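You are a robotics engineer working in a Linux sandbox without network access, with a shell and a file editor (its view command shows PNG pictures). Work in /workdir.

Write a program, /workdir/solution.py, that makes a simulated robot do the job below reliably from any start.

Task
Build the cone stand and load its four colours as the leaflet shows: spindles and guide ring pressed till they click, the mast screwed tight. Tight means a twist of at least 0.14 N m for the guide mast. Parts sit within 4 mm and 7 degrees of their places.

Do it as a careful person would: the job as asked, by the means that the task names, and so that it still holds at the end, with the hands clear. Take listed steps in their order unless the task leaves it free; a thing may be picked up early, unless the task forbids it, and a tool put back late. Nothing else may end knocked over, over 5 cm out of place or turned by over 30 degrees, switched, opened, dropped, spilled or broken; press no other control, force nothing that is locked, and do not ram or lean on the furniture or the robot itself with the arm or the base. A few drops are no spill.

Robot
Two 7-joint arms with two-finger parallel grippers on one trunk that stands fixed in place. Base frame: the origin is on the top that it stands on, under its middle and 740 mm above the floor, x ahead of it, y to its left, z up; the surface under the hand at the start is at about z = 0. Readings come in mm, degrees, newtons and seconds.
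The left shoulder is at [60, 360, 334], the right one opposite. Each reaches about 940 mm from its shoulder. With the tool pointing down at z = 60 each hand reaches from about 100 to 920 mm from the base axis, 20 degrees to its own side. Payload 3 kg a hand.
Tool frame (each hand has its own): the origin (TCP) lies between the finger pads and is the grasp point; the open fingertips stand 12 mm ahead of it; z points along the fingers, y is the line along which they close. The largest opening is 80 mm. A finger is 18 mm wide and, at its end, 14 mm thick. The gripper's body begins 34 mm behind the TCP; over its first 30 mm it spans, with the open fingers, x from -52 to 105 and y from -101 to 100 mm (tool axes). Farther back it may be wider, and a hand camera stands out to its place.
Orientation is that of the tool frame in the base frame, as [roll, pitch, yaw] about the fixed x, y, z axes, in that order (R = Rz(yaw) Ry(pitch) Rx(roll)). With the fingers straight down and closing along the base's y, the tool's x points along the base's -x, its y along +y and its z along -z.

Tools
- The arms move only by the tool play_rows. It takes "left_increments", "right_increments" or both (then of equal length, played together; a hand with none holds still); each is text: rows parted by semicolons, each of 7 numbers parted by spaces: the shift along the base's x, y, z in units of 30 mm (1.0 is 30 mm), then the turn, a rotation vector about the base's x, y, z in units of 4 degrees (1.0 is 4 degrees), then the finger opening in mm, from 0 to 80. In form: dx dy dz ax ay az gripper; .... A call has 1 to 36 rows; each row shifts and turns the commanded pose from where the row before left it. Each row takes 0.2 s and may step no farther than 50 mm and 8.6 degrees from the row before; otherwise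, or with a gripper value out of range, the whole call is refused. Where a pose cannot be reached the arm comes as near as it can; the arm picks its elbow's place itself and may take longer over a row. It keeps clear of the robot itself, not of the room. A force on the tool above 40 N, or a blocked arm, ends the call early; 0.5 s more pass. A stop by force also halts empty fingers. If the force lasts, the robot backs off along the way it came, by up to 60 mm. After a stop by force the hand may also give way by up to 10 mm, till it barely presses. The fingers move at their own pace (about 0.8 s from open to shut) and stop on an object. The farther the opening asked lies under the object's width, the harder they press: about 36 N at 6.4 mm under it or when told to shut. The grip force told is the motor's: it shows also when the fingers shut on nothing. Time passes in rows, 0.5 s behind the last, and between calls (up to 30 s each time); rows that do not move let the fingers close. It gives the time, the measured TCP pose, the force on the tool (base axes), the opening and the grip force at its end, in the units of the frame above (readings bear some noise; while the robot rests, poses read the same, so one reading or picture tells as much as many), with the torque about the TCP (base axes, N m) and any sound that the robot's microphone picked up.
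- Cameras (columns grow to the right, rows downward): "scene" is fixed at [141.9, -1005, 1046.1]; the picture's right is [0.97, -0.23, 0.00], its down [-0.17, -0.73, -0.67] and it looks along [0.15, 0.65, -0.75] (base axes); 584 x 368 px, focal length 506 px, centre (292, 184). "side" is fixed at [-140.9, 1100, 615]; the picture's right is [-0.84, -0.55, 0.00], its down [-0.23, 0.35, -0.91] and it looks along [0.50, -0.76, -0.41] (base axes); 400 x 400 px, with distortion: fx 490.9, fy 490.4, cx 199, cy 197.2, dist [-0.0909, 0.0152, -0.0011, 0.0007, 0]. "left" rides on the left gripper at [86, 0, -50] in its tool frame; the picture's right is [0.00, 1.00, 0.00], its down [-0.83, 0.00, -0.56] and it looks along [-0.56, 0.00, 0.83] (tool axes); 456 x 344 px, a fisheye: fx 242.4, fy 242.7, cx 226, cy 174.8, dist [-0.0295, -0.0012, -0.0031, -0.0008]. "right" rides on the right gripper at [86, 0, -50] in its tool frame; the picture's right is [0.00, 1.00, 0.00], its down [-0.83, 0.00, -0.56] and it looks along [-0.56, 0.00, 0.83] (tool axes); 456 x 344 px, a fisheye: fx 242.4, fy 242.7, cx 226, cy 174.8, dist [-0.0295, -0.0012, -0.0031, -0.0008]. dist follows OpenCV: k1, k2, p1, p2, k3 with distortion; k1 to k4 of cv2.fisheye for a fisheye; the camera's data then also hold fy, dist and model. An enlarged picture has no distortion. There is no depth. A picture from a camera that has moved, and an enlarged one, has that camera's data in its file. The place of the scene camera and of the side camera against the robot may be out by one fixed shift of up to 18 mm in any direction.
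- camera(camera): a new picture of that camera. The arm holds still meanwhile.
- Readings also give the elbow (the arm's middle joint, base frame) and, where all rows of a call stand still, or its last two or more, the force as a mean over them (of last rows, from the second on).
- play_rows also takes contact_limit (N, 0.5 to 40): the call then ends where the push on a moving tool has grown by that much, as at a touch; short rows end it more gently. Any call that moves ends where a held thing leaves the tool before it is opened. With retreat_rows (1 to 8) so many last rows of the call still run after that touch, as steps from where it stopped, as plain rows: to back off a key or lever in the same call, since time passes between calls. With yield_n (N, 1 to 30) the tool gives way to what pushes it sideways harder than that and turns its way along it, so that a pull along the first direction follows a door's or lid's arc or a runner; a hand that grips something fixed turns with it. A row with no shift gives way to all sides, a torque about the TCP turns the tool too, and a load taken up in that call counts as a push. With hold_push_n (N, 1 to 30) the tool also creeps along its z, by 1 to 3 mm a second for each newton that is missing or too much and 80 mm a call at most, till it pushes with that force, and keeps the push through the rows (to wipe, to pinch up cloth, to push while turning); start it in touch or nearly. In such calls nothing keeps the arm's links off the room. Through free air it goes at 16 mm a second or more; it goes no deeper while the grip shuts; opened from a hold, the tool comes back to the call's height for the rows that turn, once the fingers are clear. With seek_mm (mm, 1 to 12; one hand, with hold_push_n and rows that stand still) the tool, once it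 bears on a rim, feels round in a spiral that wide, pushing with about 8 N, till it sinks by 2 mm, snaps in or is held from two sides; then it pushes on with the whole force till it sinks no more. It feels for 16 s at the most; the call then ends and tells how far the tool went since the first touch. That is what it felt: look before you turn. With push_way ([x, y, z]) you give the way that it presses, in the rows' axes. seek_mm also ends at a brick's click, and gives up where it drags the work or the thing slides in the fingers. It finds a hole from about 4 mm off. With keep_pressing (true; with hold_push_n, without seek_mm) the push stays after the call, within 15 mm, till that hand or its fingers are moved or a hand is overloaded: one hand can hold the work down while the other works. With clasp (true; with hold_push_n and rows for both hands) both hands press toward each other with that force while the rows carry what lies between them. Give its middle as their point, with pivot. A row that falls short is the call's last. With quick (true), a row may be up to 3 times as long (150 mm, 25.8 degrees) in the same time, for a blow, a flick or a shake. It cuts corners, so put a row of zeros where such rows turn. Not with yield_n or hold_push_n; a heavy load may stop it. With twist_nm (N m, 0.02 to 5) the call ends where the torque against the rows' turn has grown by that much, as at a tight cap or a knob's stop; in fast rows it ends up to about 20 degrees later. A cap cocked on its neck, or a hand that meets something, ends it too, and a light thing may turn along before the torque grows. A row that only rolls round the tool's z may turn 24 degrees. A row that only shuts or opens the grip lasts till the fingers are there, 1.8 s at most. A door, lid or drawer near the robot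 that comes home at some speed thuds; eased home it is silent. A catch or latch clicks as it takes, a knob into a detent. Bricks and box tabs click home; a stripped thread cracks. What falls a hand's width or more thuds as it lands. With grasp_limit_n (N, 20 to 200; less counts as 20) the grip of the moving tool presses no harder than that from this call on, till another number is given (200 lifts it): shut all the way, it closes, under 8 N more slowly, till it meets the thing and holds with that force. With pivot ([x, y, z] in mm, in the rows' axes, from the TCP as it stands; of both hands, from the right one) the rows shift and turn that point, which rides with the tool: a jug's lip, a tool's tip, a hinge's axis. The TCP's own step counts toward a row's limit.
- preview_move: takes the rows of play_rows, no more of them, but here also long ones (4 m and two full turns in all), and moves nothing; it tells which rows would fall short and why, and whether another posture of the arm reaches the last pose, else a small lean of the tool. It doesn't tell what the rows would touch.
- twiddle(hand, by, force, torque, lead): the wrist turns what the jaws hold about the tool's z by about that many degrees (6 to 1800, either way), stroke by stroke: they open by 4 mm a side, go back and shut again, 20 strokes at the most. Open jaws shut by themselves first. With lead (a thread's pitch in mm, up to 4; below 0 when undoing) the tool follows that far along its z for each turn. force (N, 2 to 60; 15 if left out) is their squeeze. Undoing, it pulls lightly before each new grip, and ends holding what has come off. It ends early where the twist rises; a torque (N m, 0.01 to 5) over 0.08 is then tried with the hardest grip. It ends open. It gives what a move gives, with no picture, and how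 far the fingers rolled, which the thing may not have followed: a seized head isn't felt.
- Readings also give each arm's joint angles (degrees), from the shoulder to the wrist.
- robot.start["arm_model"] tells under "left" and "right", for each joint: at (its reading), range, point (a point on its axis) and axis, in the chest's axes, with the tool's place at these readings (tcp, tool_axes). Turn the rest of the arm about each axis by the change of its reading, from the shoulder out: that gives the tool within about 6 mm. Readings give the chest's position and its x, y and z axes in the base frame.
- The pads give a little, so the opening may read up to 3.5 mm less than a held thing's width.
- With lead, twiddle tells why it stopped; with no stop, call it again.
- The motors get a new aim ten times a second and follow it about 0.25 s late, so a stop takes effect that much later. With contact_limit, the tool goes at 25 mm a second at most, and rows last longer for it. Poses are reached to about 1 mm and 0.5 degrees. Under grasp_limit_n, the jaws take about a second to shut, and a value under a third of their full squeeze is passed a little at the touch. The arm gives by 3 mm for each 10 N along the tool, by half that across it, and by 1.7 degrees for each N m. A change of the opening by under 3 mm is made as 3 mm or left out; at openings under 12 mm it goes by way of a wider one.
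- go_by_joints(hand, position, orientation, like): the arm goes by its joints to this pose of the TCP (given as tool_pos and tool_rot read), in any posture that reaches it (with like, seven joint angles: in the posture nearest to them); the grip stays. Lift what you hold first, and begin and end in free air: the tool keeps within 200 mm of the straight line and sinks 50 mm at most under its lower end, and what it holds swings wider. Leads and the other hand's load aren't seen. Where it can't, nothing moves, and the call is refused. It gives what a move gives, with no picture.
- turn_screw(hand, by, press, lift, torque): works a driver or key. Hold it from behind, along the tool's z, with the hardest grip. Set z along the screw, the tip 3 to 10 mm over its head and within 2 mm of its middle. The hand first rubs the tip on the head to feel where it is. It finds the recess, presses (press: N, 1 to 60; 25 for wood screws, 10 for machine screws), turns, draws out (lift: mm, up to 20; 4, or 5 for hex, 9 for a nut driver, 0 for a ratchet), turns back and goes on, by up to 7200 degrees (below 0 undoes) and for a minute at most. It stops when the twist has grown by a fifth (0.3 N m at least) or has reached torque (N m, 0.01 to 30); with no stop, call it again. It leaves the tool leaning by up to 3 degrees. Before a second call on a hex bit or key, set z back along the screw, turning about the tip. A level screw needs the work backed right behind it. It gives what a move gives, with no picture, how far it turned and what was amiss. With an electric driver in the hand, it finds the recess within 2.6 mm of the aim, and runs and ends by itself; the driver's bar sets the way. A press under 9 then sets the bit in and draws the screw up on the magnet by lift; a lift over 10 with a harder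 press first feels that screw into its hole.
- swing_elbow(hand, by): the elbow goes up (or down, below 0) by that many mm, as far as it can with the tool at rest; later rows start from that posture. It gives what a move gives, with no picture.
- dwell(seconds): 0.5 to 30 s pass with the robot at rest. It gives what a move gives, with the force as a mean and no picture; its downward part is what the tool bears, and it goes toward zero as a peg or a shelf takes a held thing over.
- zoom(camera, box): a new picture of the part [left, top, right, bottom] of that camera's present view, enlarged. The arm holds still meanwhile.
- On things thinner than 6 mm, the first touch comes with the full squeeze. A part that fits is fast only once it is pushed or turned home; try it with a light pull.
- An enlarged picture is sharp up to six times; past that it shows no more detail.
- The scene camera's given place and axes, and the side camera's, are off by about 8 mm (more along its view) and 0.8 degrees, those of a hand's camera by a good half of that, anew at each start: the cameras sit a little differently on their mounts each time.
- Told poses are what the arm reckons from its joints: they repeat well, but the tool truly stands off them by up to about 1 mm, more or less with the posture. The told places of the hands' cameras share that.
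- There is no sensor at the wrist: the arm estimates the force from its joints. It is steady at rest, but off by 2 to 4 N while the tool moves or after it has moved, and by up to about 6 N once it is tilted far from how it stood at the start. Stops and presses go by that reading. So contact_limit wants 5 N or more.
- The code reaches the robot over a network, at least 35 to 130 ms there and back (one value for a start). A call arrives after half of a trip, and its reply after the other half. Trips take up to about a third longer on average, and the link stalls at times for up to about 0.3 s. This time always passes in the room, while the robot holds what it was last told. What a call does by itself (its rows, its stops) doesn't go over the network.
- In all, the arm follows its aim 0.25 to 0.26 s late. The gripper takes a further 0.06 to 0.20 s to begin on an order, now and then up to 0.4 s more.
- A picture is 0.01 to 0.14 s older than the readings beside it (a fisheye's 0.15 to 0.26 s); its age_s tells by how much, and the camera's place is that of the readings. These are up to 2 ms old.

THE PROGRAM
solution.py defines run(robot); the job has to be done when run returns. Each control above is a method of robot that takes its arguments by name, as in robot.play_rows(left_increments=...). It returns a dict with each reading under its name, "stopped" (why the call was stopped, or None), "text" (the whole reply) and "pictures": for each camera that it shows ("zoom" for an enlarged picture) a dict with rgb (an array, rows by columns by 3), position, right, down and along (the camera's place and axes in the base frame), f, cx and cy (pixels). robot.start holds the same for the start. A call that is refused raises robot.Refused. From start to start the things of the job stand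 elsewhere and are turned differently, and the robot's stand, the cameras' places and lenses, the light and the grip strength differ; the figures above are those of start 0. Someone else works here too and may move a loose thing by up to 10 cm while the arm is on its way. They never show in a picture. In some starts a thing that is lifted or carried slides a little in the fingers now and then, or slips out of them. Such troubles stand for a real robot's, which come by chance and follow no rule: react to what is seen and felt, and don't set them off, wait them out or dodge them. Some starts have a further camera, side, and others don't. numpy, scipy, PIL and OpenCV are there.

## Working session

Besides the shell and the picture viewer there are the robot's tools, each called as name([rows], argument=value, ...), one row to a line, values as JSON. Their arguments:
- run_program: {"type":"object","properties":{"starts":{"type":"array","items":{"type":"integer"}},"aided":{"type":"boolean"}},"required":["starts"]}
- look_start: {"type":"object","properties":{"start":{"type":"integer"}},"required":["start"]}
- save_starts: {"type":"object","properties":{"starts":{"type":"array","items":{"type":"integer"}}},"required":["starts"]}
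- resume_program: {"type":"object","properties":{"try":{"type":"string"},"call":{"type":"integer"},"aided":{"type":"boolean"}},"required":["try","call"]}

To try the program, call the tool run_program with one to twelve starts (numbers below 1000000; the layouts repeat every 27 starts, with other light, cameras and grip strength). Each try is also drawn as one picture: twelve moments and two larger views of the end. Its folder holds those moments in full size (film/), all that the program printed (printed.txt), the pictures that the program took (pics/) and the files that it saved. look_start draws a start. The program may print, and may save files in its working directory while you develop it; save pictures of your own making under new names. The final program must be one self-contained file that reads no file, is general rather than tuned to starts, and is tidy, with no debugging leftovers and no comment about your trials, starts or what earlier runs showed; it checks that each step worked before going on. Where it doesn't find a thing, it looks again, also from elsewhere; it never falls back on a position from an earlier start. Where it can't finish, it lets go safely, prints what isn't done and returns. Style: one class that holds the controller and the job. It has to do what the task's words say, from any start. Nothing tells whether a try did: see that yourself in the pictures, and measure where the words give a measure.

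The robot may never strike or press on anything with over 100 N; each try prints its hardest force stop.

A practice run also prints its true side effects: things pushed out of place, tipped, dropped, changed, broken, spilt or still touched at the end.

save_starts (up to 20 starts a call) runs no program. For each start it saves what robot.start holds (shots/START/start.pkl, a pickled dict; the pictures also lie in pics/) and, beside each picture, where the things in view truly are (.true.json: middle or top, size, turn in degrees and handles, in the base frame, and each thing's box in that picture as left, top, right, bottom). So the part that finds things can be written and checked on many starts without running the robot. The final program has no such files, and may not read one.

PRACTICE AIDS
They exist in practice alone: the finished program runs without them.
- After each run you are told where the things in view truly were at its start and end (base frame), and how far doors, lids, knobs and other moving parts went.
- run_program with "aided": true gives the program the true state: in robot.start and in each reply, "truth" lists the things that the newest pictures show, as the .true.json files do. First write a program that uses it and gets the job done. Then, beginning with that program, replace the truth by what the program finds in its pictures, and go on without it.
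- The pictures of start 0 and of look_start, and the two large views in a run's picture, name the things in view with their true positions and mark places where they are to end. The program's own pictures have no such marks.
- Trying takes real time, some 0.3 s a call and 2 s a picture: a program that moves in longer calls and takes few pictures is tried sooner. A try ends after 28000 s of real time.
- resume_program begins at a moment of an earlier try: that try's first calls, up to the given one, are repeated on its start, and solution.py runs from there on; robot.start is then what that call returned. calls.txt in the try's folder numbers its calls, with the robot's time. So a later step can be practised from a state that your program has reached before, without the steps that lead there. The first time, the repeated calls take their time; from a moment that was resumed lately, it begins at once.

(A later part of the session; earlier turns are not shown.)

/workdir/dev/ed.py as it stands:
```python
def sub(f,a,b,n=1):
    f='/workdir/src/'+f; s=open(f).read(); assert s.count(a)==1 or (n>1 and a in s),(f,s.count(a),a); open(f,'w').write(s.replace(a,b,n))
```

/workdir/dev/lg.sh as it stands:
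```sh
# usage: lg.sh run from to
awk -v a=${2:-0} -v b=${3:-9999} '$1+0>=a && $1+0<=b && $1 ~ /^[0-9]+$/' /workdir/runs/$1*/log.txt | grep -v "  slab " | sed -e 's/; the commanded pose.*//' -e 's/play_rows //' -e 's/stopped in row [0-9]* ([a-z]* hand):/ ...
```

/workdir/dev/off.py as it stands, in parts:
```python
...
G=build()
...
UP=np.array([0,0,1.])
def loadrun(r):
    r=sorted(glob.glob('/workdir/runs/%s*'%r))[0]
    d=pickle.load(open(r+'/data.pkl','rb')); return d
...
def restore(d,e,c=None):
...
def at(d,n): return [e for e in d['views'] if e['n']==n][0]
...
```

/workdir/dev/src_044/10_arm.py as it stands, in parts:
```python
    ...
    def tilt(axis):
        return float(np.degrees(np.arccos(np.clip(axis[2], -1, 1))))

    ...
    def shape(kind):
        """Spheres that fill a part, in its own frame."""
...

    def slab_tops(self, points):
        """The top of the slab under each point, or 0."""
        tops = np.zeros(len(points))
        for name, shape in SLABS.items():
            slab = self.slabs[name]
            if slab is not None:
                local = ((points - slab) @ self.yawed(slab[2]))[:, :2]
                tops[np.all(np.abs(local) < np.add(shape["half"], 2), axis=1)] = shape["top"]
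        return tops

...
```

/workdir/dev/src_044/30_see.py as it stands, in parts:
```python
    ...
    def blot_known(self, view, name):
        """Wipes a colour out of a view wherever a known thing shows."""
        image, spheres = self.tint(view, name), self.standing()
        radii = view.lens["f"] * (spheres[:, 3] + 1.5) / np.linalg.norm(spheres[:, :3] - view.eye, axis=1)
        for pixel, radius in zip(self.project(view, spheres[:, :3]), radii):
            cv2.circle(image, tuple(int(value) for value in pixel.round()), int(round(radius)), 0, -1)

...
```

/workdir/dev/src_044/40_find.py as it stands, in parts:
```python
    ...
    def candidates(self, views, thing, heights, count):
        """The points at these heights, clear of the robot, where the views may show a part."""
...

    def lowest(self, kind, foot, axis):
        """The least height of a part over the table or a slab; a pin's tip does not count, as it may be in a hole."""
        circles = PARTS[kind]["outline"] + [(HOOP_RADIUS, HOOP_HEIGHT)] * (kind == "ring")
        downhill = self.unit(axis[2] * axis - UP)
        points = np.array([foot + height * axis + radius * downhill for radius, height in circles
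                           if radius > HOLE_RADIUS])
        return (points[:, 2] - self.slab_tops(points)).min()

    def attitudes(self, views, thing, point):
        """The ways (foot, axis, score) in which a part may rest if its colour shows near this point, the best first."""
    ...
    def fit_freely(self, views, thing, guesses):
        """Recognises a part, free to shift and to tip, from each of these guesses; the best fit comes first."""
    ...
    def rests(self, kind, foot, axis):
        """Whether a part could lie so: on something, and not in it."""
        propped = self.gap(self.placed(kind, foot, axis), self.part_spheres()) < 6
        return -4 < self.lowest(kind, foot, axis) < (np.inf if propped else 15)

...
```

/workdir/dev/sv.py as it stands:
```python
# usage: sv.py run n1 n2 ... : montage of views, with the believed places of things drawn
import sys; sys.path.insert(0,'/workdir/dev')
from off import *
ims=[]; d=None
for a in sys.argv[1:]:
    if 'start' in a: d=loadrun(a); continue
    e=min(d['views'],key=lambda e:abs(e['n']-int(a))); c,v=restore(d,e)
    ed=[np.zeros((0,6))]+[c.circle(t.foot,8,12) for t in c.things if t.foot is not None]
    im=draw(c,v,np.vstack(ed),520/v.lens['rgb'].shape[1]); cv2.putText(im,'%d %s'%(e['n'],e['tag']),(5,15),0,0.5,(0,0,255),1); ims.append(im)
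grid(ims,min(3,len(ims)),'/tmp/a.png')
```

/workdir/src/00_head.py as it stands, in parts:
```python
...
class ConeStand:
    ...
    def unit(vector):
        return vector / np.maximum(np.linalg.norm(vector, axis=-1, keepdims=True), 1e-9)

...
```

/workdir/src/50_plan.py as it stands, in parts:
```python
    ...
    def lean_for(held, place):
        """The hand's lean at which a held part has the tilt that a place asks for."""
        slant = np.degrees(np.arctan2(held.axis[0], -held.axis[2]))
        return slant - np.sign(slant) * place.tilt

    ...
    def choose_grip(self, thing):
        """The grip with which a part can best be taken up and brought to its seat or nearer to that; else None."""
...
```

```bash
cd /workdir; cat src/50_plan.py; sed -n 255,312p src/30_see.py
```

```text
    # ------------------------------------------------------------------ choosing grips and placings

    def grip_pose(self, thing, grip):
        """The pose of a grip (heading, lean, height along the part, how far short of its axis, opening)."""
        pose = np.array([*(self.yawed(grip.heading) @ [-grip.short, 0, 0]), grip.heading, grip.lean])
        pose[:3] += thing.foot + grip.along * thing.axis - self.axes(pose) @ PINCH
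        return self.off_ground(pose, grip.opening)

    def fingertips(self, pose, opening):
        corners = [[x, side * y, 12] for x in (-9, 9) for side in (-1, 1) for y in (0, opening / 2, opening / 2 + 14)]
        return pose[:3] + corners @ self.axes(pose).T

    def off_ground(self, pose, opening):
        """The pose, raised till the fingertips are clear of the table and the slabs, and the heel of the table."""
        tips, heel = self.fingertips(pose, opening), pose[:3] + self.axes(pose) @ HEEL
        return self.raised(pose, max(0, self.ground(tips) + 2.2 - tips[:, 2].min(), 3.5 - heel[2]))

    def hover_height(self, thing, pose):
        """The height over a grip from which the part is looked at."""
        spheres = self.placed(thing.kind, thing.foot, thing.axis)
        return max((spheres[:, 2] + spheres[:, 3]).max() + 38, 120, pose[2] + 50)

    def way_out(self, hand, thing, pose):
        """The change of pose for each mm that a hand rises from a grip: straight up, but away from its arm's base."""
        outward = (pose[:3] - self.arms[hand].foot)[:2]
        cramped = thing.place is None and np.linalg.norm(outward) < 200
        return np.array([*(0.6 * cramped * self.unit(outward)), 1, 0, 0])

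    def holding(self, thing, along, place, axes):
        """How a part lies in the tool frame once the fingers have centred it."""
        axis = self.unit(thing.axis @ axes * [1, 0, 1])
        foot = (thing.foot + along * thing.axis - place) @ axes * [1, 0, 1] - along * axis
        return SimpleNamespace(thing=thing, foot=foot, axis=axis, spoke=thing.spoke @ axes)

    @staticmethod
    def carried(held, place, axes):
        """The foot and axis of a held part in the base frame."""
        return place + axes @ held.foot, axes @ held.axis

    @staticmethod
    def lean_for(held, place):
        """The hand's lean at which a held part has the tilt that a place asks for."""
        slant = np.degrees(np.arctan2(held.axis[0], -held.axis[2]))
        return slant - np.sign(slant) * place.tilt

    def held_pose(self, held, place, heading, foot):
        """The pose that brings a held part's foot to a point; the ring's spokes go square to the plate."""
        pose = np.array([0, 0, 0, heading, self.lean_for(held, place)])
        if held.thing.kind == "ring":
            pose[3] += self.wrap(self.slabs["plate"][2] - self.bearing(self.axes(pose) @ held.spoke), 45)
        pose[:3] = foot - self.axes(pose) @ held.foot
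        return pose

    def place_poses(self, held, place, heading):
        """The pose over a place and the one at which the part is let go."""
        last = self.held_pose(held, place, heading, self.at(place, place.home))
        over = self.raised(last, place.entry - place.home + 32)
        if held.thing.kind == "pad" and place is held.thing.goal:
            last[2] = PAD_RELEASE
        return over, self.off_ground(last, PARTS[held.thing.kind]["opening"])

    def suits(self, held, place):
        """Whether a part can be put in a place as it lies in the fingers."""
        only_stood_up = not place.tilt and (place is not held.thing.goal or held.thing.kind in PIN_IN_BLOCK)
        return abs(self.lean_for(held, place)) <= (65 if only_stood_up else 45)

    def finishes(self, held):
        """Whether a part can also be made fast as it lies in the fingers. The mast is turned about the tool's axis."""
        lean = abs(self.lean_for(held, held.thing.goal))
        if held.thing.kind == "mast":
            return lean <= 3 and abs(held.foot[0]) < 8 and 140 < held.foot[2] < 169
        return lean <= 45

    def free_spots(self, hand, thing, near, room):
        """Points of the table with this much room round them, in easy reach of a hand, the best first."""
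        spheres, spots = np.vstack([self.slab_spheres(), self.standing([thing])]), []
        for point in itertools.product(range(240, 541, 50), range(-575, 576, 50)):
            gap = (np.linalg.norm(spheres[:, :2] - point, axis=1) - spheres[:, 3]).min()
            if gap > room and 330 < self.apart(point, self.arms[hand].foot) < 620 and self.apart(point, near) > 50:
                spots.append((max(0, room + 70 - gap) + 0.1 * self.apart(point, near), point))
        return [np.array([*point, 0.0]) for _, point in sorted(spots)]

    def lying_places(self, hand, held, near, spheres):
        """Places to lay a part, each with a heading, from which it can be taken at the slant that stands it up."""
        part = PARTS[held.thing.kind]
        (height, tilt), half = part["lying"], part["outline"][-1][1] / 2
        for spot in self.free_spots(hand, held.thing, near, half + 20):
            for heading in range(0, 360, 60):
                outward = -self.yawed(heading)[:, 0]
                again = np.array([*(spot + (part["grips"][0] - half) * outward)[:2], height + 12, heading, 42.0])
                if self.cost(hand, held.thing, self.raised(again, 100), again, spheres, part["opening"])[0] < 15:
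                    place = self.new_place("table", (spot - half * outward)[:2], height + 60, height, tilt)
                    yield place, [heading + 180 * (held.axis[0] > 0)]

    def destinations(self, hand, held, near, spheres):
        """Groups of places, each with the hand's headings: the part's seat, places to stand it, places to lay it."""
        thing = held.thing
        yield [(thing.goal, self.slabs["plate"][2] + np.arange(0, 360, 45 if thing.kind == "ring" else 15))]
        if thing.kind in PIN_IN_BLOCK:
            yield [(self.slot(thing.kind, hole), self.slabs["block"][2] + np.arange(0, 360, 30))
                   for hole in self.empty_holes("block")]
        else:
            yield [(self.new_place("table", spot[:2], 45, 0), np.arange(0, 360, 30))
                   for spot in self.free_spots(hand, thing, near, 105 if thing.kind == "ring" else 65)[:4]]
        if PARTS[thing.kind]["lying"]:
            yield itertools.islice(self.lying_places(hand, held, near, spheres), 8)

    def cost(self, hand, thing, over, last, spheres, opening):
        """What speaks against going straight down from one pose to another, and the joint angles at the first."""
        poses = self.between(hand, over, last, (1, 0.75, 0.4, 0), False)
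        gap, below = self.sweep(hand, poses[:1], None, spheres, opening)
        if gap > 1:
            more, angles = self.sweep(hand, poses[1:], below, spheres, opening)
            gap = min(gap, more)
        if gap <= 1:
            return np.inf, None
        column = self.arms[self.other(hand)].foot
        crowding = max(0, 280 - self.apart(last, column)) * (1.0 if abs(last[1]) > abs(column[1]) else 0.4)
        repeats = sum(12 + 25 * (abs(self.wrap(last[3] - old[3])) < 25) for used, old in thing.tried
                      if used == hand and self.apart(last, old) < 40)
        strain = max(self.strain(hand, below), self.strain(hand, angles))
        steepness = max(0, last[4] - 45, 2 * (FACE_ON_LEAN - last[4]))
        return 2 * max(0, 15 - gap) + strain + steepness + crowding + repeats, angles

    def placings(self, hand, held, near, spheres):
        """The ways (cost, place, heading, pose over the place) to put a held part down, the best first."""
        for rank, group in enumerate(self.destinations(hand, held, near, spheres)):
            ways, detours = [], rank or not self.finishes(held)
            for place, headings in group:
                for heading in headings if self.suits(held, place) else ():
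                    over, last = self.place_poses(held, place, heading)
                    cost = self.cost(hand, held.thing, over, last, spheres, PARTS[held.thing.kind]["opening"])[0]
                    if cost < np.inf:
                        ways.append((DETOUR * detours + cost, place, heading, over))
            yield from sorted(ways, key=lambda way: way[0])[:6]

    def ways_to_grip(self, thing, lean):
        """The grips (heading, along, short, opening) that may do for a part, each with what speaks against it."""
        part, tilt = PARTS[thing.kind], self.tilt(thing.axis)
        first = self.bearing(thing.axis) if tilt else 0 if thing.place is None else self.slabs[thing.place.slab][2]
        for turn in range(0, 360, 15):
            if thing.kind == "pad" and lean > 45:
                yield from ((first + turn, part["grips"][0], by, part["opening"], 20 * by) for by in PAD_SHORTS)
                continue
            skew = np.sin(np.radians(tilt)) * abs(self.wrap(turn, 180))
            for rank, along in enumerate(part["grips"] if tilt else part["grips"][:1]) if skew < 46 else ():
                yield first + turn, along, 0, part["opening"] + 10 * (skew > 31), skew + 10 * rank
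                if skew < 16 and thing.place is None:
                    yield first + turn, along, 0, 2 * self.radius(thing.kind, along) + 9, skew + 10 * rank + 15

    def grips(self, hand, thing, lean, spheres):
        """The grips with which a hand at this lean can close on a part and has room to square it, the best first."""
        own, found = self.placed(thing.kind, thing.foot, thing.axis), []
        near = spheres[np.linalg.norm(spheres[:, :3] - thing.foot, axis=1) < 330]
        for heading, along, short, opening, dislike in self.ways_to_grip(thing, lean):
            grip = SimpleNamespace(hand=hand, heading=heading, lean=lean, along=along, short=short,
                                   opening=min(opening, 80))
            pose = self.grip_pose(thing, grip)
            grip.way, grip.drag = self.way_out(hand, thing, pose), self.yawed(heading) @ [-PAD_DRAG * (short > 0), 0, 0]
            depth = (thing.foot + along * thing.axis)[2] - self.fingertips(pose, 0)[:, 2].min()
            if (depth < 2 or any(self.hand_gap(pose + up * grip.way, own, grip.opening) < 1 for up in (0, 15, 35))
                    or any(self.hand_gap(one, near, grip.opening) < 1
                           for one in np.linspace(pose, pose + [*grip.drag, 0, 0], 4 if short else 1))):
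                continue
            grip.over = pose + (self.hover_height(thing, pose) - pose[2]) * grip.way
            grip.held = self.holding(thing, along, pose[:3], self.axes(pose))
            turned = self.placed(thing.kind, *self.carried(grip.held, pose[:3], self.axes(pose)))
            if min(self.gap(turned, near), self.gap((turned + own) / 2, near)) < min(0, self.gap(own, near)) - 3:
                continue
            if lean > 40 and self.solve(hand, grip.over) is None:
                grip.over, dislike = pose + 50 * grip.way, dislike + 10
            cost, grip.angles = self.cost(hand, thing, grip.over, pose, spheres, grip.opening)
            grip.cost = cost + dislike + 10 * max(0, 5.5 - depth) * (thing.kind != "pad")
            found.append(grip)
        return sorted((grip for grip in found if grip.cost < np.inf), key=lambda grip: grip.cost)

    def scene_for(self, hand, thing):
        """What a hand that goes for a part must keep off, once the other arm is parked."""
        return self.surroundings(hand, [thing], self.parked_angles(self.other(hand), thing.foot))

    def choose_grip(self, thing):
        """The grip with which a part can best be taken up and brought to its seat or nearer to that; else None."""
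        upright, least, best, placings = self.tilt(thing.axis) == 0, np.inf, None, {}
        scenes = {hand: self.scene_for(hand, thing) for hand in HANDS}
        starts = [((0.4 * abs(lean) + 0.01 * lean ** 2 if upright else 0.1 * (42 - lean)) + 4 * (lean < 0)
                   + 6 * (self.arms[hand].facing is not None), hand, lean)
                  for hand in HANDS for lean in (0, 12, 22, 32, 42, -12, -22) + (50,) * upright]
        for prior, hand, lean in sorted(starts):
            for grip in self.grips(hand, thing, lean, scenes[hand])[:4 if upright else 10] if prior < least else ():
                key = (hand, grip.along, round(self.lean_for(grip.held, thing.goal) / 5))
                if prior + grip.cost < least and key not in placings:
                    placings[key] = list(itertools.islice(self.placings(hand, grip.held, thing.foot, scenes[hand]), 2))
                for cost, _, _, target in placings.get(key, ()):
                    if prior + grip.cost + cost < least and all(
                            self.route(hand, grip.over, grip.angles, goal, scenes[hand], load)[0] is not None
                            for goal, load in ((self.home(hand), None), (target, self.load(grip.held)))):
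                        least, best = prior + grip.cost + cost, grip
        return best

    def push_ways(self, thing):
        """The ways to push a fallen part: any if it is flat, else along its length or a slab's edge that guides it."""
        if not PARTS[thing.kind]["lying"]:
            return range(0, 360, 30)
        own = self.bearing(thing.axis)
        guides = [self.wrap(self.slabs[name][2] - own, 90) for name in SLABS]
        return [own + turn + back for turn in (0, *guides) for back in (0, 180) if abs(turn) < 25]

    def freeing_shifts(self, thing):
        """The shifts that are open to a fallen part and end where it can be gripped."""
        own, moved = self.placed(thing.kind, thing.foot, thing.axis), copy.copy(thing)
        work = np.vstack([self.slab_spheres(), self.standing([thing])])
        scenes = {hand: self.scene_for(hand, thing) for hand in HANDS}
        for way in self.push_ways(thing):
            reachable = 0
            for shift in np.outer(range(10, 240, 10), self.yawed(way)[:, 0]):
                if any(self.gap(own + [*shift, 0], others) < min(0, self.gap(own, others)) - 3
                       for others in (work, *scenes.values())):
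                    break
                moved.foot = thing.foot + shift
                reachable += any(self.grips(hand, moved, lean, scenes[hand]) for lean in (42, 22, 0) for hand in HANDS)
                if reachable == 2:
                    yield shift
                    break

    def push_points(self, thing, way):
        """Where the fingertips may take on a part: low behind it, or else, unless it is flat, bearing on its top.

        With each point come the marks that the fingers have to cover, so that they do not pass the part by.
        """
        own = self.placed(thing.kind, thing.foot, thing.axis)
        rear = min(own, key=lambda sphere: sphere[:3] @ way - sphere[3])
        behind = (rear[:3] - (rear[3] + 24) * way) * [1, 1, 0] + (self.ground(rear[None, :3]) + 3.5) * UP
        tops = own[::2, :3] + (own[::2, 3:] - 4) * UP if PARTS[thing.kind]["lying"] else []
        return ([(behind, self.beads(rear[:3], rear[:3] - 60 * way, 0, 3))],
                [(top, np.array([[*top, 0]])) for top in tops])

    def push_poses(self, thing, points, stroke):
        """The hands and poses that put the fingertips at one of these points and have room all through a stroke."""
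        points = [(point, marks) for point, marks in points if all(self.apart(point, at) > 7 for at in thing.pushed_at)]
        steps, aside = np.linspace(0, np.r_[stroke, 0, 0], 9), np.cross(self.unit(stroke), UP)
        turns = sorted(range(0, 360, 15), key=lambda turn: abs(self.wrap(turn, 90)))
        for lean, hand in itertools.product((0, 12, -12, 24, -24, 36, -36, 50), HANDS):
            spheres = self.scene_for(hand, thing)
            near = spheres[np.linalg.norm(spheres[:, :3] - thing.foot, axis=1) < 330 + np.linalg.norm(stroke)]
            for turn, offset, (point, marks) in itertools.product(turns, (0, 3, -3, 6, -6, 9, -9), points):
                pose = np.array([0, 0, 0, self.bearing(stroke) + turn, lean], float)
                pose[:3] = point + offset * aside - self.axes(pose) @ [-9 * np.sign(lean), 0, 12]
                if (self.hand_gap(pose, marks, PUSH_OPENING) < 1
                        and all(self.hand_gap(one, near, PUSH_OPENING) > 1
                                and self.ground(self.fingertips(one, PUSH_OPENING)) < point[2] for one in pose + steps)
                        and self.cost(hand, thing, self.raised(pose, 110), pose, spheres, PUSH_OPENING)[0] < np.inf
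                        and self.sweep(hand, pose + steps, None, spheres, PUSH_OPENING)[0] > 1):
                    yield hand, pose, point

    def choose_push(self, thing):
        """A new push (hand, pose, stroke, point) that brings a fallen part nearer to a grip; else None."""
        shifts = sorted(self.freeing_shifts(thing), key=np.linalg.norm)
        strokes = shifts + [45 * self.unit(shift) for shift in shifts if np.linalg.norm(shift) > 45]
        for side, stroke in itertools.product((0, 1), strokes):
            for hand, pose, point in self.push_poses(thing, self.push_points(thing, self.unit(stroke))[side], stroke):
                return hand, pose, stroke, point
        return None

    def choose_placing(self, hand, to_seat=True):
        """The place, the heading and the pose over it for the part that a hand holds; None if there is no way."""
        held, pose, spheres = self.arms[hand].held, self.pose(hand), self.surroundings(hand)
        for _, place, heading, over in self.placings(hand, held, pose, spheres):
            if ((to_seat or place is not held.thing.goal)
                    and self.route(hand, pose, self.joints(hand), over, spheres, self.load(held))[0] is not None):
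                return place, heading, over
        return None

        return np.interp(height, heights, radii, left=0, right=0)

    @staticmethod
    def middle(kind, foot, axis):
        return foot + PARTS[kind]["outline"][-1][1] / 2 * axis

    def part_edges(self, kind, foot, axis, eye):
        """The rims and flanks of a round part that show from the eye."""
        part, frame = PARTS[kind], self.frame_along(axis)
        outline, local = np.array(part["outline"], float), (eye - foot) @ frame
        edges = [self.circle(z * UP, radius, int(12 + 1.4 * radius)) for radius, z in part["rims"]]
        for (r0, z0), (r1, z1) in zip(outline, outline[1:]):
            share = (r0 + (r1 - r0) * (local[2] - z0) / max(z1 - z0, 1e-9)) / np.linalg.norm(local[:2])
            if z1 - z0 > 4 and abs(share) < 1:
                for angle in np.arctan2(local[1], local[0]) + np.array([1, -1]) * np.arccos(share):
                    out = np.array([np.cos(angle), np.sin(angle), 0])
                    count = int(np.clip((z1 - z0) / 2.5, 2, 20))
                    edges.append(self.line(r0 * out + z0 * UP, r1 * out + z1 * UP, count))
        if kind == "ring":
            wire = self.circle(HOOP_HEIGHT * UP, HOOP_RADIUS, 72)
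            aside = np.c_[HOOP_WIRE * self.unit(np.cross(wire[:, 3:], wire[:, :3] - local)), np.zeros((len(wire), 3))]
            edges += [wire + aside, wire - aside]
        edges = np.vstack(edges)
        rays = edges[:, None, :3] + np.geomspace(1, 190, 45)[:, None] * self.unit(local - edges[:, :3])[:, None]
        edges = edges[~np.any(np.linalg.norm(rays[..., :2], axis=2) < self.radius(kind, rays[..., 2]) - 0.25, axis=1)]
        return np.c_[foot + edges[:, :3] @ frame.T, edges[:, 3:] @ frame.T]

    def fit_part(self, views, thing, foot, axis, freedoms, pivot=None, least_shown=0.4, reluctance=0.0, seen_above=-99):
        """The foot and axis of a part near a guess, and how well its edges fit. A gripped pad is an oval."""
        pivot = foot if pivot is None else pivot
        for scale in (1.0, 0.25):
            sights, count = [], 0
            for view in views:
                edges = self.part_edges(thing.kind, foot, axis, view.eye)
                if thing.kind == "pad" and self.holder(thing):
                    closing, squash = view.tool[1][:, 1], 1 - view.opening / (2 * self.radius("pad", 0))
                    edges[:, :3] -= squash * np.outer((edges[:, :3] - foot) @ closing, closing)
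                tops = self.slab_tops(edges[:, :3])
                edges = edges[edges[:, 2] > np.where(tops, np.maximum(tops - 0.5, seen_above), seen_above)]
                sights.append((view, self.shown(view, edges, [thing])))
                count += len(edges)
            shift, turn, score = self.match(sights, pivot, scale * np.array(freedoms, float), reluctance * scale)
            foot, axis, pivot = pivot + shift + turn @ (foot - pivot), turn @ axis, pivot + shift
        return foot, axis, score * min(1.0, sum(len(edges) for _, edges in sights) / max(count, 1) / least_shown)

    def fit_slab(self, view, name, slab, shift, turn):
        """The place of the plate or the block near a guess, and how well its edges fit."""
        edges = self.slab_edges(name, slab, view.eye)
        shown = self.shown(view, edges)
        moved, turned, score = self.match([(view, shown)], self.on(slab, (0, 0), 0), self.level_freedoms(shift, turn))
        return slab + [*moved[:2], self.bearing(turned[:, 0])], score * min(1.0, len(shown) / len(edges) / 0.25)

    def fit_hole(self, view, middle, shift):
        """The middle of a hole near a guess, and how well its rim fits."""
        rim = self.shown(view, self.circle(middle, HOLE_RADIUS, 32))
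        moved, _, score = self.match([(view, rim)], middle, self.level_freedoms(shift))
        return middle + moved, score * min(1.0, len(rim) / 16)
```

```bash
cd /workdir; sh dev/lg.sh 049_start146 335 420 | head -40; python dev/sv.py 049_start146 350 353 357 360 364 367; python - <<'E'
import sys; sys.path.insert(0,'dev')
from off import *
d=loadrun('049_start146')
for e in d['views']:
    if e['n']>=340: print(e['n'],e['hand'],e['tag'],e['pic'].get('model'),e['tool'][0])
E
```

```text
335 ! right t=704 [377.3 156.9 194.4] F [1.4, -0.7, -0.8] T [0.08, 0.13, 0.06] w 79.8 0.0 heard: thud
336 TROUBLE lose the spindle slipped out of the right hand fit 0.89
350 left look_round fisheye [370.5  72.5 229.4]
353 left look_round fisheye [451.8 198.6 229.4]
357 left look_round None [406.8  45.9 199.7]
362 left look_round None [488.5 171.2 199.5]
367 left look_round None [402.9  49.3 199.5]
372 left look_round None [484.7 175.7 199.7]
377 left look_round None [409.9  25.7 199.5]
382 left look_round None [495.8 149.3 199.8]
387 left look_round None [404.2  48.8 199.8]
392 left look_round None [485.8 174.1 199.6]
397 left look_round None [403.7  65.5 199.4]
402 left look_round None [480.7 193.8 199.2]
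407 left look_round None [403.6  48.8 199.5]
412 left look_round None [485.  175.2 199.9]
416 left look_round fisheye [370.2  72.6 229. ]
419 left look_round fisheye [451.2 199.  228.9]
422 left look_round fisheye [374.5 176.3 228.9]
425 left look_round fisheye [421.8 318.9 229.1]
428 left look_round fisheye [327.9 -78.4 229.3]
431 left look_round fisheye [443.5  17.6 229.1]
435 left look_round fisheye [133.4 -62.7 244.6]
439 left look_round fisheye [273.6 -11.9 244.2]
442 left look_round fisheye [552.4 227.8 229.9]
445 left look_round fisheye [529.5 381.2 229.5]
449 left look_round None [408.9  53.4 200. ]
454 left look_round None [487.8 180.3 200.1]
459 left look_round None [403.1  48.5 199.9]
464 left look_round None [484.5 174.6 200.4]
468 left look_round fisheye [345.1 344.9 229.7]
472 left look_round fisheye [312.9 492.4 244.9]
477 left look_round None [379.4  11.5 199.8]
482 left look_round None [472.3 129.4 200.3]
487 left look_round None [382.3   9.  200.1]
492 left look_round None [474.9 126.6 199.6]
497 left look_round fisheye [468.2 468.  243.9]
501 left look_round fisheye [403.9 604.6 245.1]
505 left look_round None [343.3  19.5 200.6]
510 left look_round None [440.6 132.7 200.4]
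515 left look_round None [584.3 217.3 200.6]
520 left look_round None [603.7 366.3 200.6]
531 right look_round fisheye [ 421.2 -318.3  229.9]
534 right look_round fisheye [ 374.3 -176.   229.6]
538 right look_round None [500.  123.4 200.4]
544 right look_round None [378.4 209.9 200. ]
549 right look_round None [492.7 123.3 199.8]
554 right look_round None [370.1 210.  199.6]
559 right look_round fisheye [ 313.  -492.1  245. ]
562 right look_round fisheye [ 345.2 -345.3  230. ]
566 right look_round None [ 291.5 -758.7  199.8]
571 right look_round None [ 407.7 -663.   199.4]
576 right look_round None [ 292.4 -739.1  199.6]
581 right look_round None [ 405.1 -640.1  199.8]
587 right look_round None [342.3 -79.4 199.9]
592 right look_round None [218.4   5.7 199.8]
597 right look_round fisheye [ 554.2 -473.1  243.6]
600 right look_round fisheye [ 525.7 -320.4  229.5]
606 right look_round None [ 538.5 -762.4  199.9]
611 right look_round None [ 570.  -604.4  200.1]
615 right look_round fisheye [ 404.  -604.5  230.2]
618 right look_round fisheye [ 467.4 -469.2  230.2]
622 right look_round None [ 397.2 -762.9  200. ]
627 right look_round None [ 497.5 -650.7  199.5]
632 right look_round None [ 399.7 -741.4  199.2]
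637 right look_round None [ 496.5 -626.3  199.8]
644 right look_round None [ 458.4 -128.8  200.3]
650 right look_round None [316.6 -50.7 200.2]
```

View /tmp/a.png

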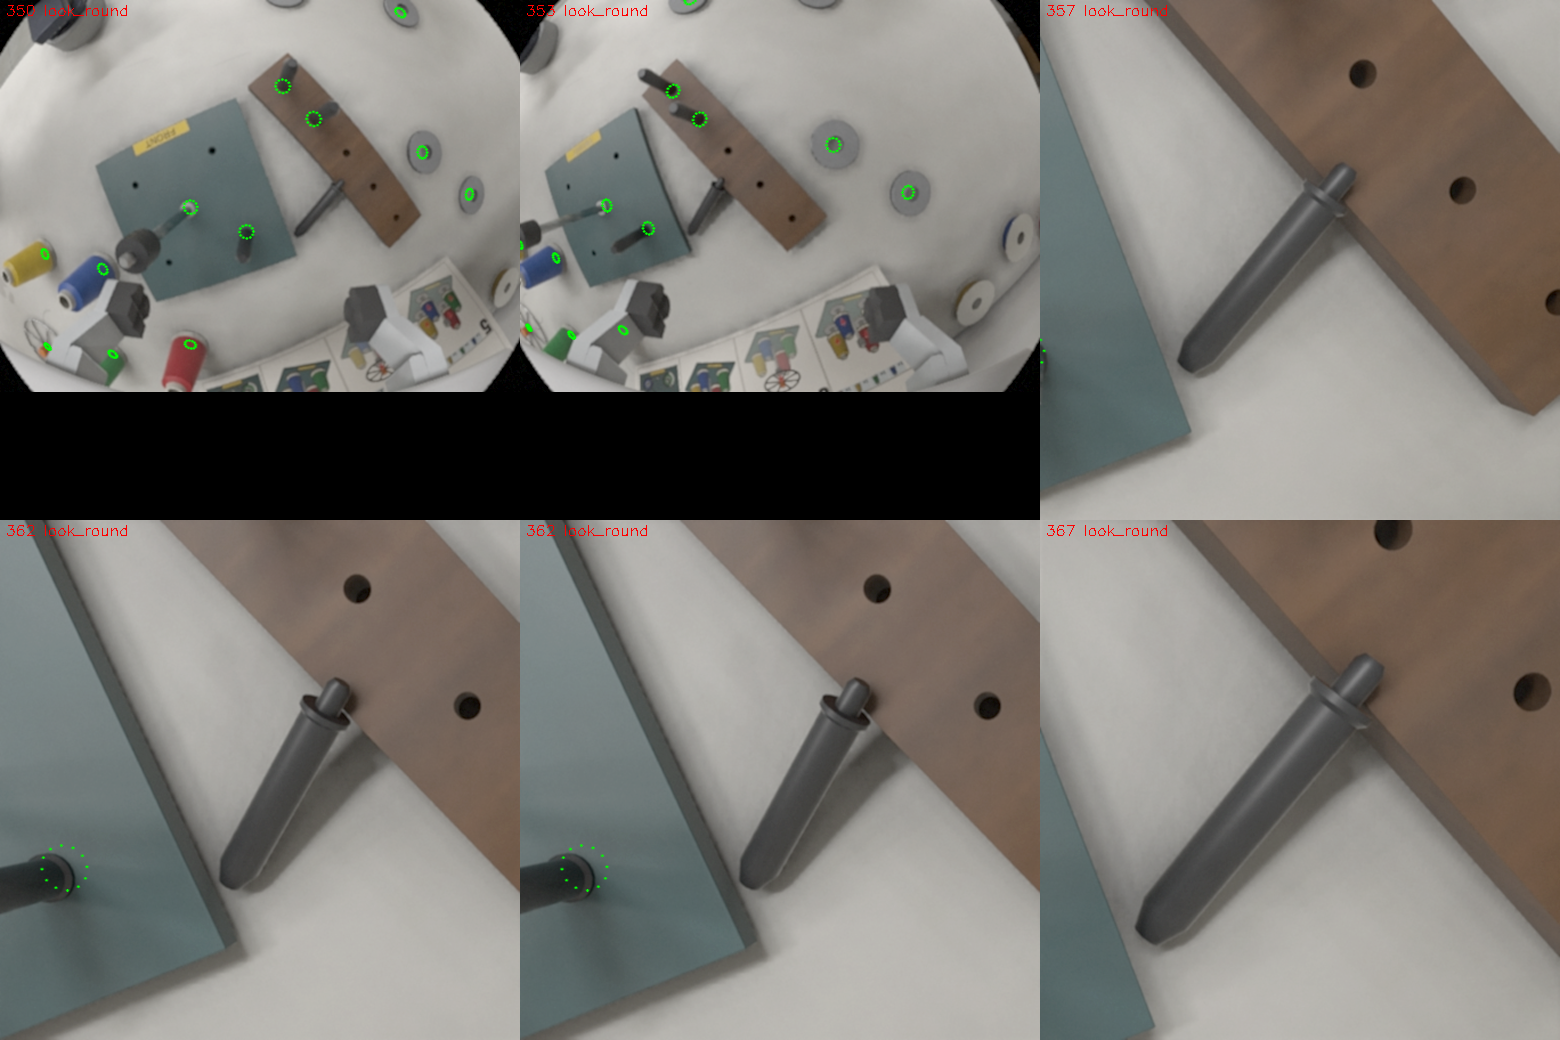

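```bash
cd /workdir; python - <<'E'
import sys; sys.path.insert(0,'dev')
from off import *
d=loadrun('049_start146')
c,v1=restore(d,at(d,357)); _,v2=restore(d,at(d,362),c)
th=[t for t in c.things if t.foot is None][0]
print(th.name,c.slabs)
_,w1=restore(d,at(d,350),c); _,w2=restore(d,at(d,353),c)
th=[t for t in c.things if t.foot is None][0]
for w in (w1,w2): c.blot_known(w,th.tint)
sp=c.candidates([w1,w2],th,G['FALLEN_HEIGHTS'],8)[:3]; print(sp)
fits=c.fit_freely([v1,v2],th,c.attitudes([v1,v2],th,sp[0])[:6])
for f in fits: print(f[0],f[1],'%.2f'%f[2],c.tilt(f[1]),c.lowest('spindle',*f[:2]),c.rests('spindle',*f[:2]))
_,u1=restore(d,at(d,367),c); _,u2=restore(d,at(d,372),c)
th=[t for t in c.things if t.foot is None][0]
for f in c.fit_freely([u1,u2],th,fits[:4]): 
    print(f[0],f[1],'%.2f'%f[2],c.tilt(f[1]),c.lowest('spindle',*f[:2]),c.rests('spindle',*f[:2]))
    foot,axis=f[:2]
    downhill = c.unit(axis[2] * axis - UP)
    pts=np.array([foot + h * axis + r * downhill for r,h in G['PARTS']['spindle']['outline'] if r>4.2]); print(pts,c.slab_tops(pts))
E
```

```text
spindle {'table': array([0., 0., 0.]), 'plate': array([331.61,  10.66, -11.01]), 'block': array([371.08, 191.14,  10.72]), 'sheet': array([583.6 ,  53.09,  -7.  ])}
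[array([414., 130.,   8.]), array([420., 110.,   8.]), array([408., 150.,  16.])]
[394.95 171.5   25.75] [ 0.36 -0.9  -0.25] 0.76 104.5967084863122 -4.992763180390947 False
[394.94 171.51  25.73] [ 0.37 -0.9  -0.25] 0.76 104.5286410989386 -5.011289852309812 False
[394.93 171.46  25.81] [ 0.37 -0.9  -0.25] 0.76 104.58687188697326 -4.931087228464433 False
[394.95 171.5   25.7 ] [ 0.36 -0.9  -0.25] 0.76 104.47730378185851 -5.029674375218857 False
[410.38 178.3   -0.26] [ 0.23 -0.97 -0.03] 0.65 91.80064149828084 -29.113886882594116 False
[400.7  175.21  -1.77] [ 0.3  -0.95  0.08] 0.65 85.54875925124318 -29.46388557920598 False
[395.06 171.48  24.95] [ 0.37 -0.9  -0.25] 0.76 104.34487483273405 -5.766853769475571 False
[[397.96 164.47  14.23]
 [398.52 163.13  13.86]
 [399.22 161.44  14.94]
 [422.18 105.94  -0.42]] [20.  0.  0.  0.]
[395.08 171.47  24.91] [ 0.37 -0.9  -0.25] 0.76 104.32360656037476 -5.7979075734644425 False
[[397.98 164.46  14.2 ]
 [398.53 163.12  13.83]
 [399.23 161.43  14.91]
 [422.17 105.91  -0.43]] [20.  0.  0.  0.]
[395.07 171.5   24.93] [ 0.37 -0.9  -0.25] 0.76 104.34950393751664 -5.779397515601145 False
[[397.97 164.49  14.22]
 [398.52 163.15  13.85]
 [399.22 161.46  14.93]
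 [422.15 105.95  -0.44]] [20.  0.  0.  0.]
[395.06 171.49  24.97] [ 0.37 -0.89 -0.25] 0.76 104.39316805076933 -5.745031491924081 False
[[397.96 164.49  14.25]
 [398.51 163.15  13.88]
 [399.21 161.46  14.96]
 [422.18 105.97  -0.45]] [20.  0.  0.  0.]
```

```bash
cd /workdir; python - <<'E'
import sys; sys.path.insert(0,'dev')
from ed import sub
sub('10_arm.py','''    def slab_tops(self, points):
        """The top of the slab under each point, or 0."""''','''    def slab_tops(self, points, margin=2.0):
        """The top of the slab, grown by a margin, under each point, or 0."""''')
sub('10_arm.py','np.add(shape["half"], 2), axis=1)','np.add(shape["half"], margin), axis=1)')
sub('40_find.py','''    def lowest(self, kind, foot, axis):''','''    def lowest(self, kind, foot, axis, margin=2.0):''')
sub('40_find.py','''(points[:, 2] - self.slab_tops(points)).min()''','''(points[:, 2] - self.slab_tops(points, margin)).min()''')
sub('40_find.py','''        return -4 < self.lowest(kind, foot, axis) < (np.inf if propped else 15)''','''        return self.lowest(kind, foot, axis, margin=-4.0) > -4 and (propped or self.lowest(kind, foot, axis) < 15)''')
E
python - <<'E'
import sys; sys.path.insert(0,'/workdir/dev')
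from off import *
d=loadrun('049_start146')
c,v1=restore(d,at(d,367)); _,v2=restore(d,at(d,372),c)
th=[t for t in c.things if t.foot is None][0]
for t in c.things:
    if not hasattr(t,'pushed_at'): t.pushed_at=[]
f=c.fit_freely([v1,v2],th,[(np.array([395,171.5,25.]),c.unit(np.array([.37,-.9,-.25])))])[0]
print(f,c.rests('spindle',*f[:2]))
th.foot,th.axis=f[:2]
t=time.time(); g=c.choose_grip(th); print(time.time()-t, g and (g.hand,g.heading,g.lean,g.along,g.cost,c.lean_for(g.held,th.goal)))
E
grep -n "lowest(" src/*.py
```

```text
(array([395.07, 171.47,  24.95]), array([ 0.37, -0.9 , -0.25]), 0.756799536202527) True
16.475271224975586 ('right', -67.53016286534405, 0, 56, np.float64(22.166150524159853), np.float64(104.37662148744838))
src/40_find.py:165:    def lowest(self, kind, foot, axis, margin=2.0):
src/40_find.py:182:                feet = feet[feet[:, 2] + self.lowest(thing.kind, np.zeros(3), axis) > -5]
src/40_find.py:209:        return self.lowest(kind, foot, axis, margin=-4.0) > -4 and (propped or self.lowest(kind, foot, axis) < 15)
```

```bash
cd /workdir; awk 'length>120' src/*.py; cat src/*.py > solution.py; python -m py_compile solution.py && python -m pyflakes solution.py 2>&1 | head; cp solution.py dev/cand_050.py; rm -rf dev/src_050; cp -r src dev/src_050; grep -n "open(\|pickle\|truth" solution.py
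```

```text
python3.13: No module named pyflakes
```

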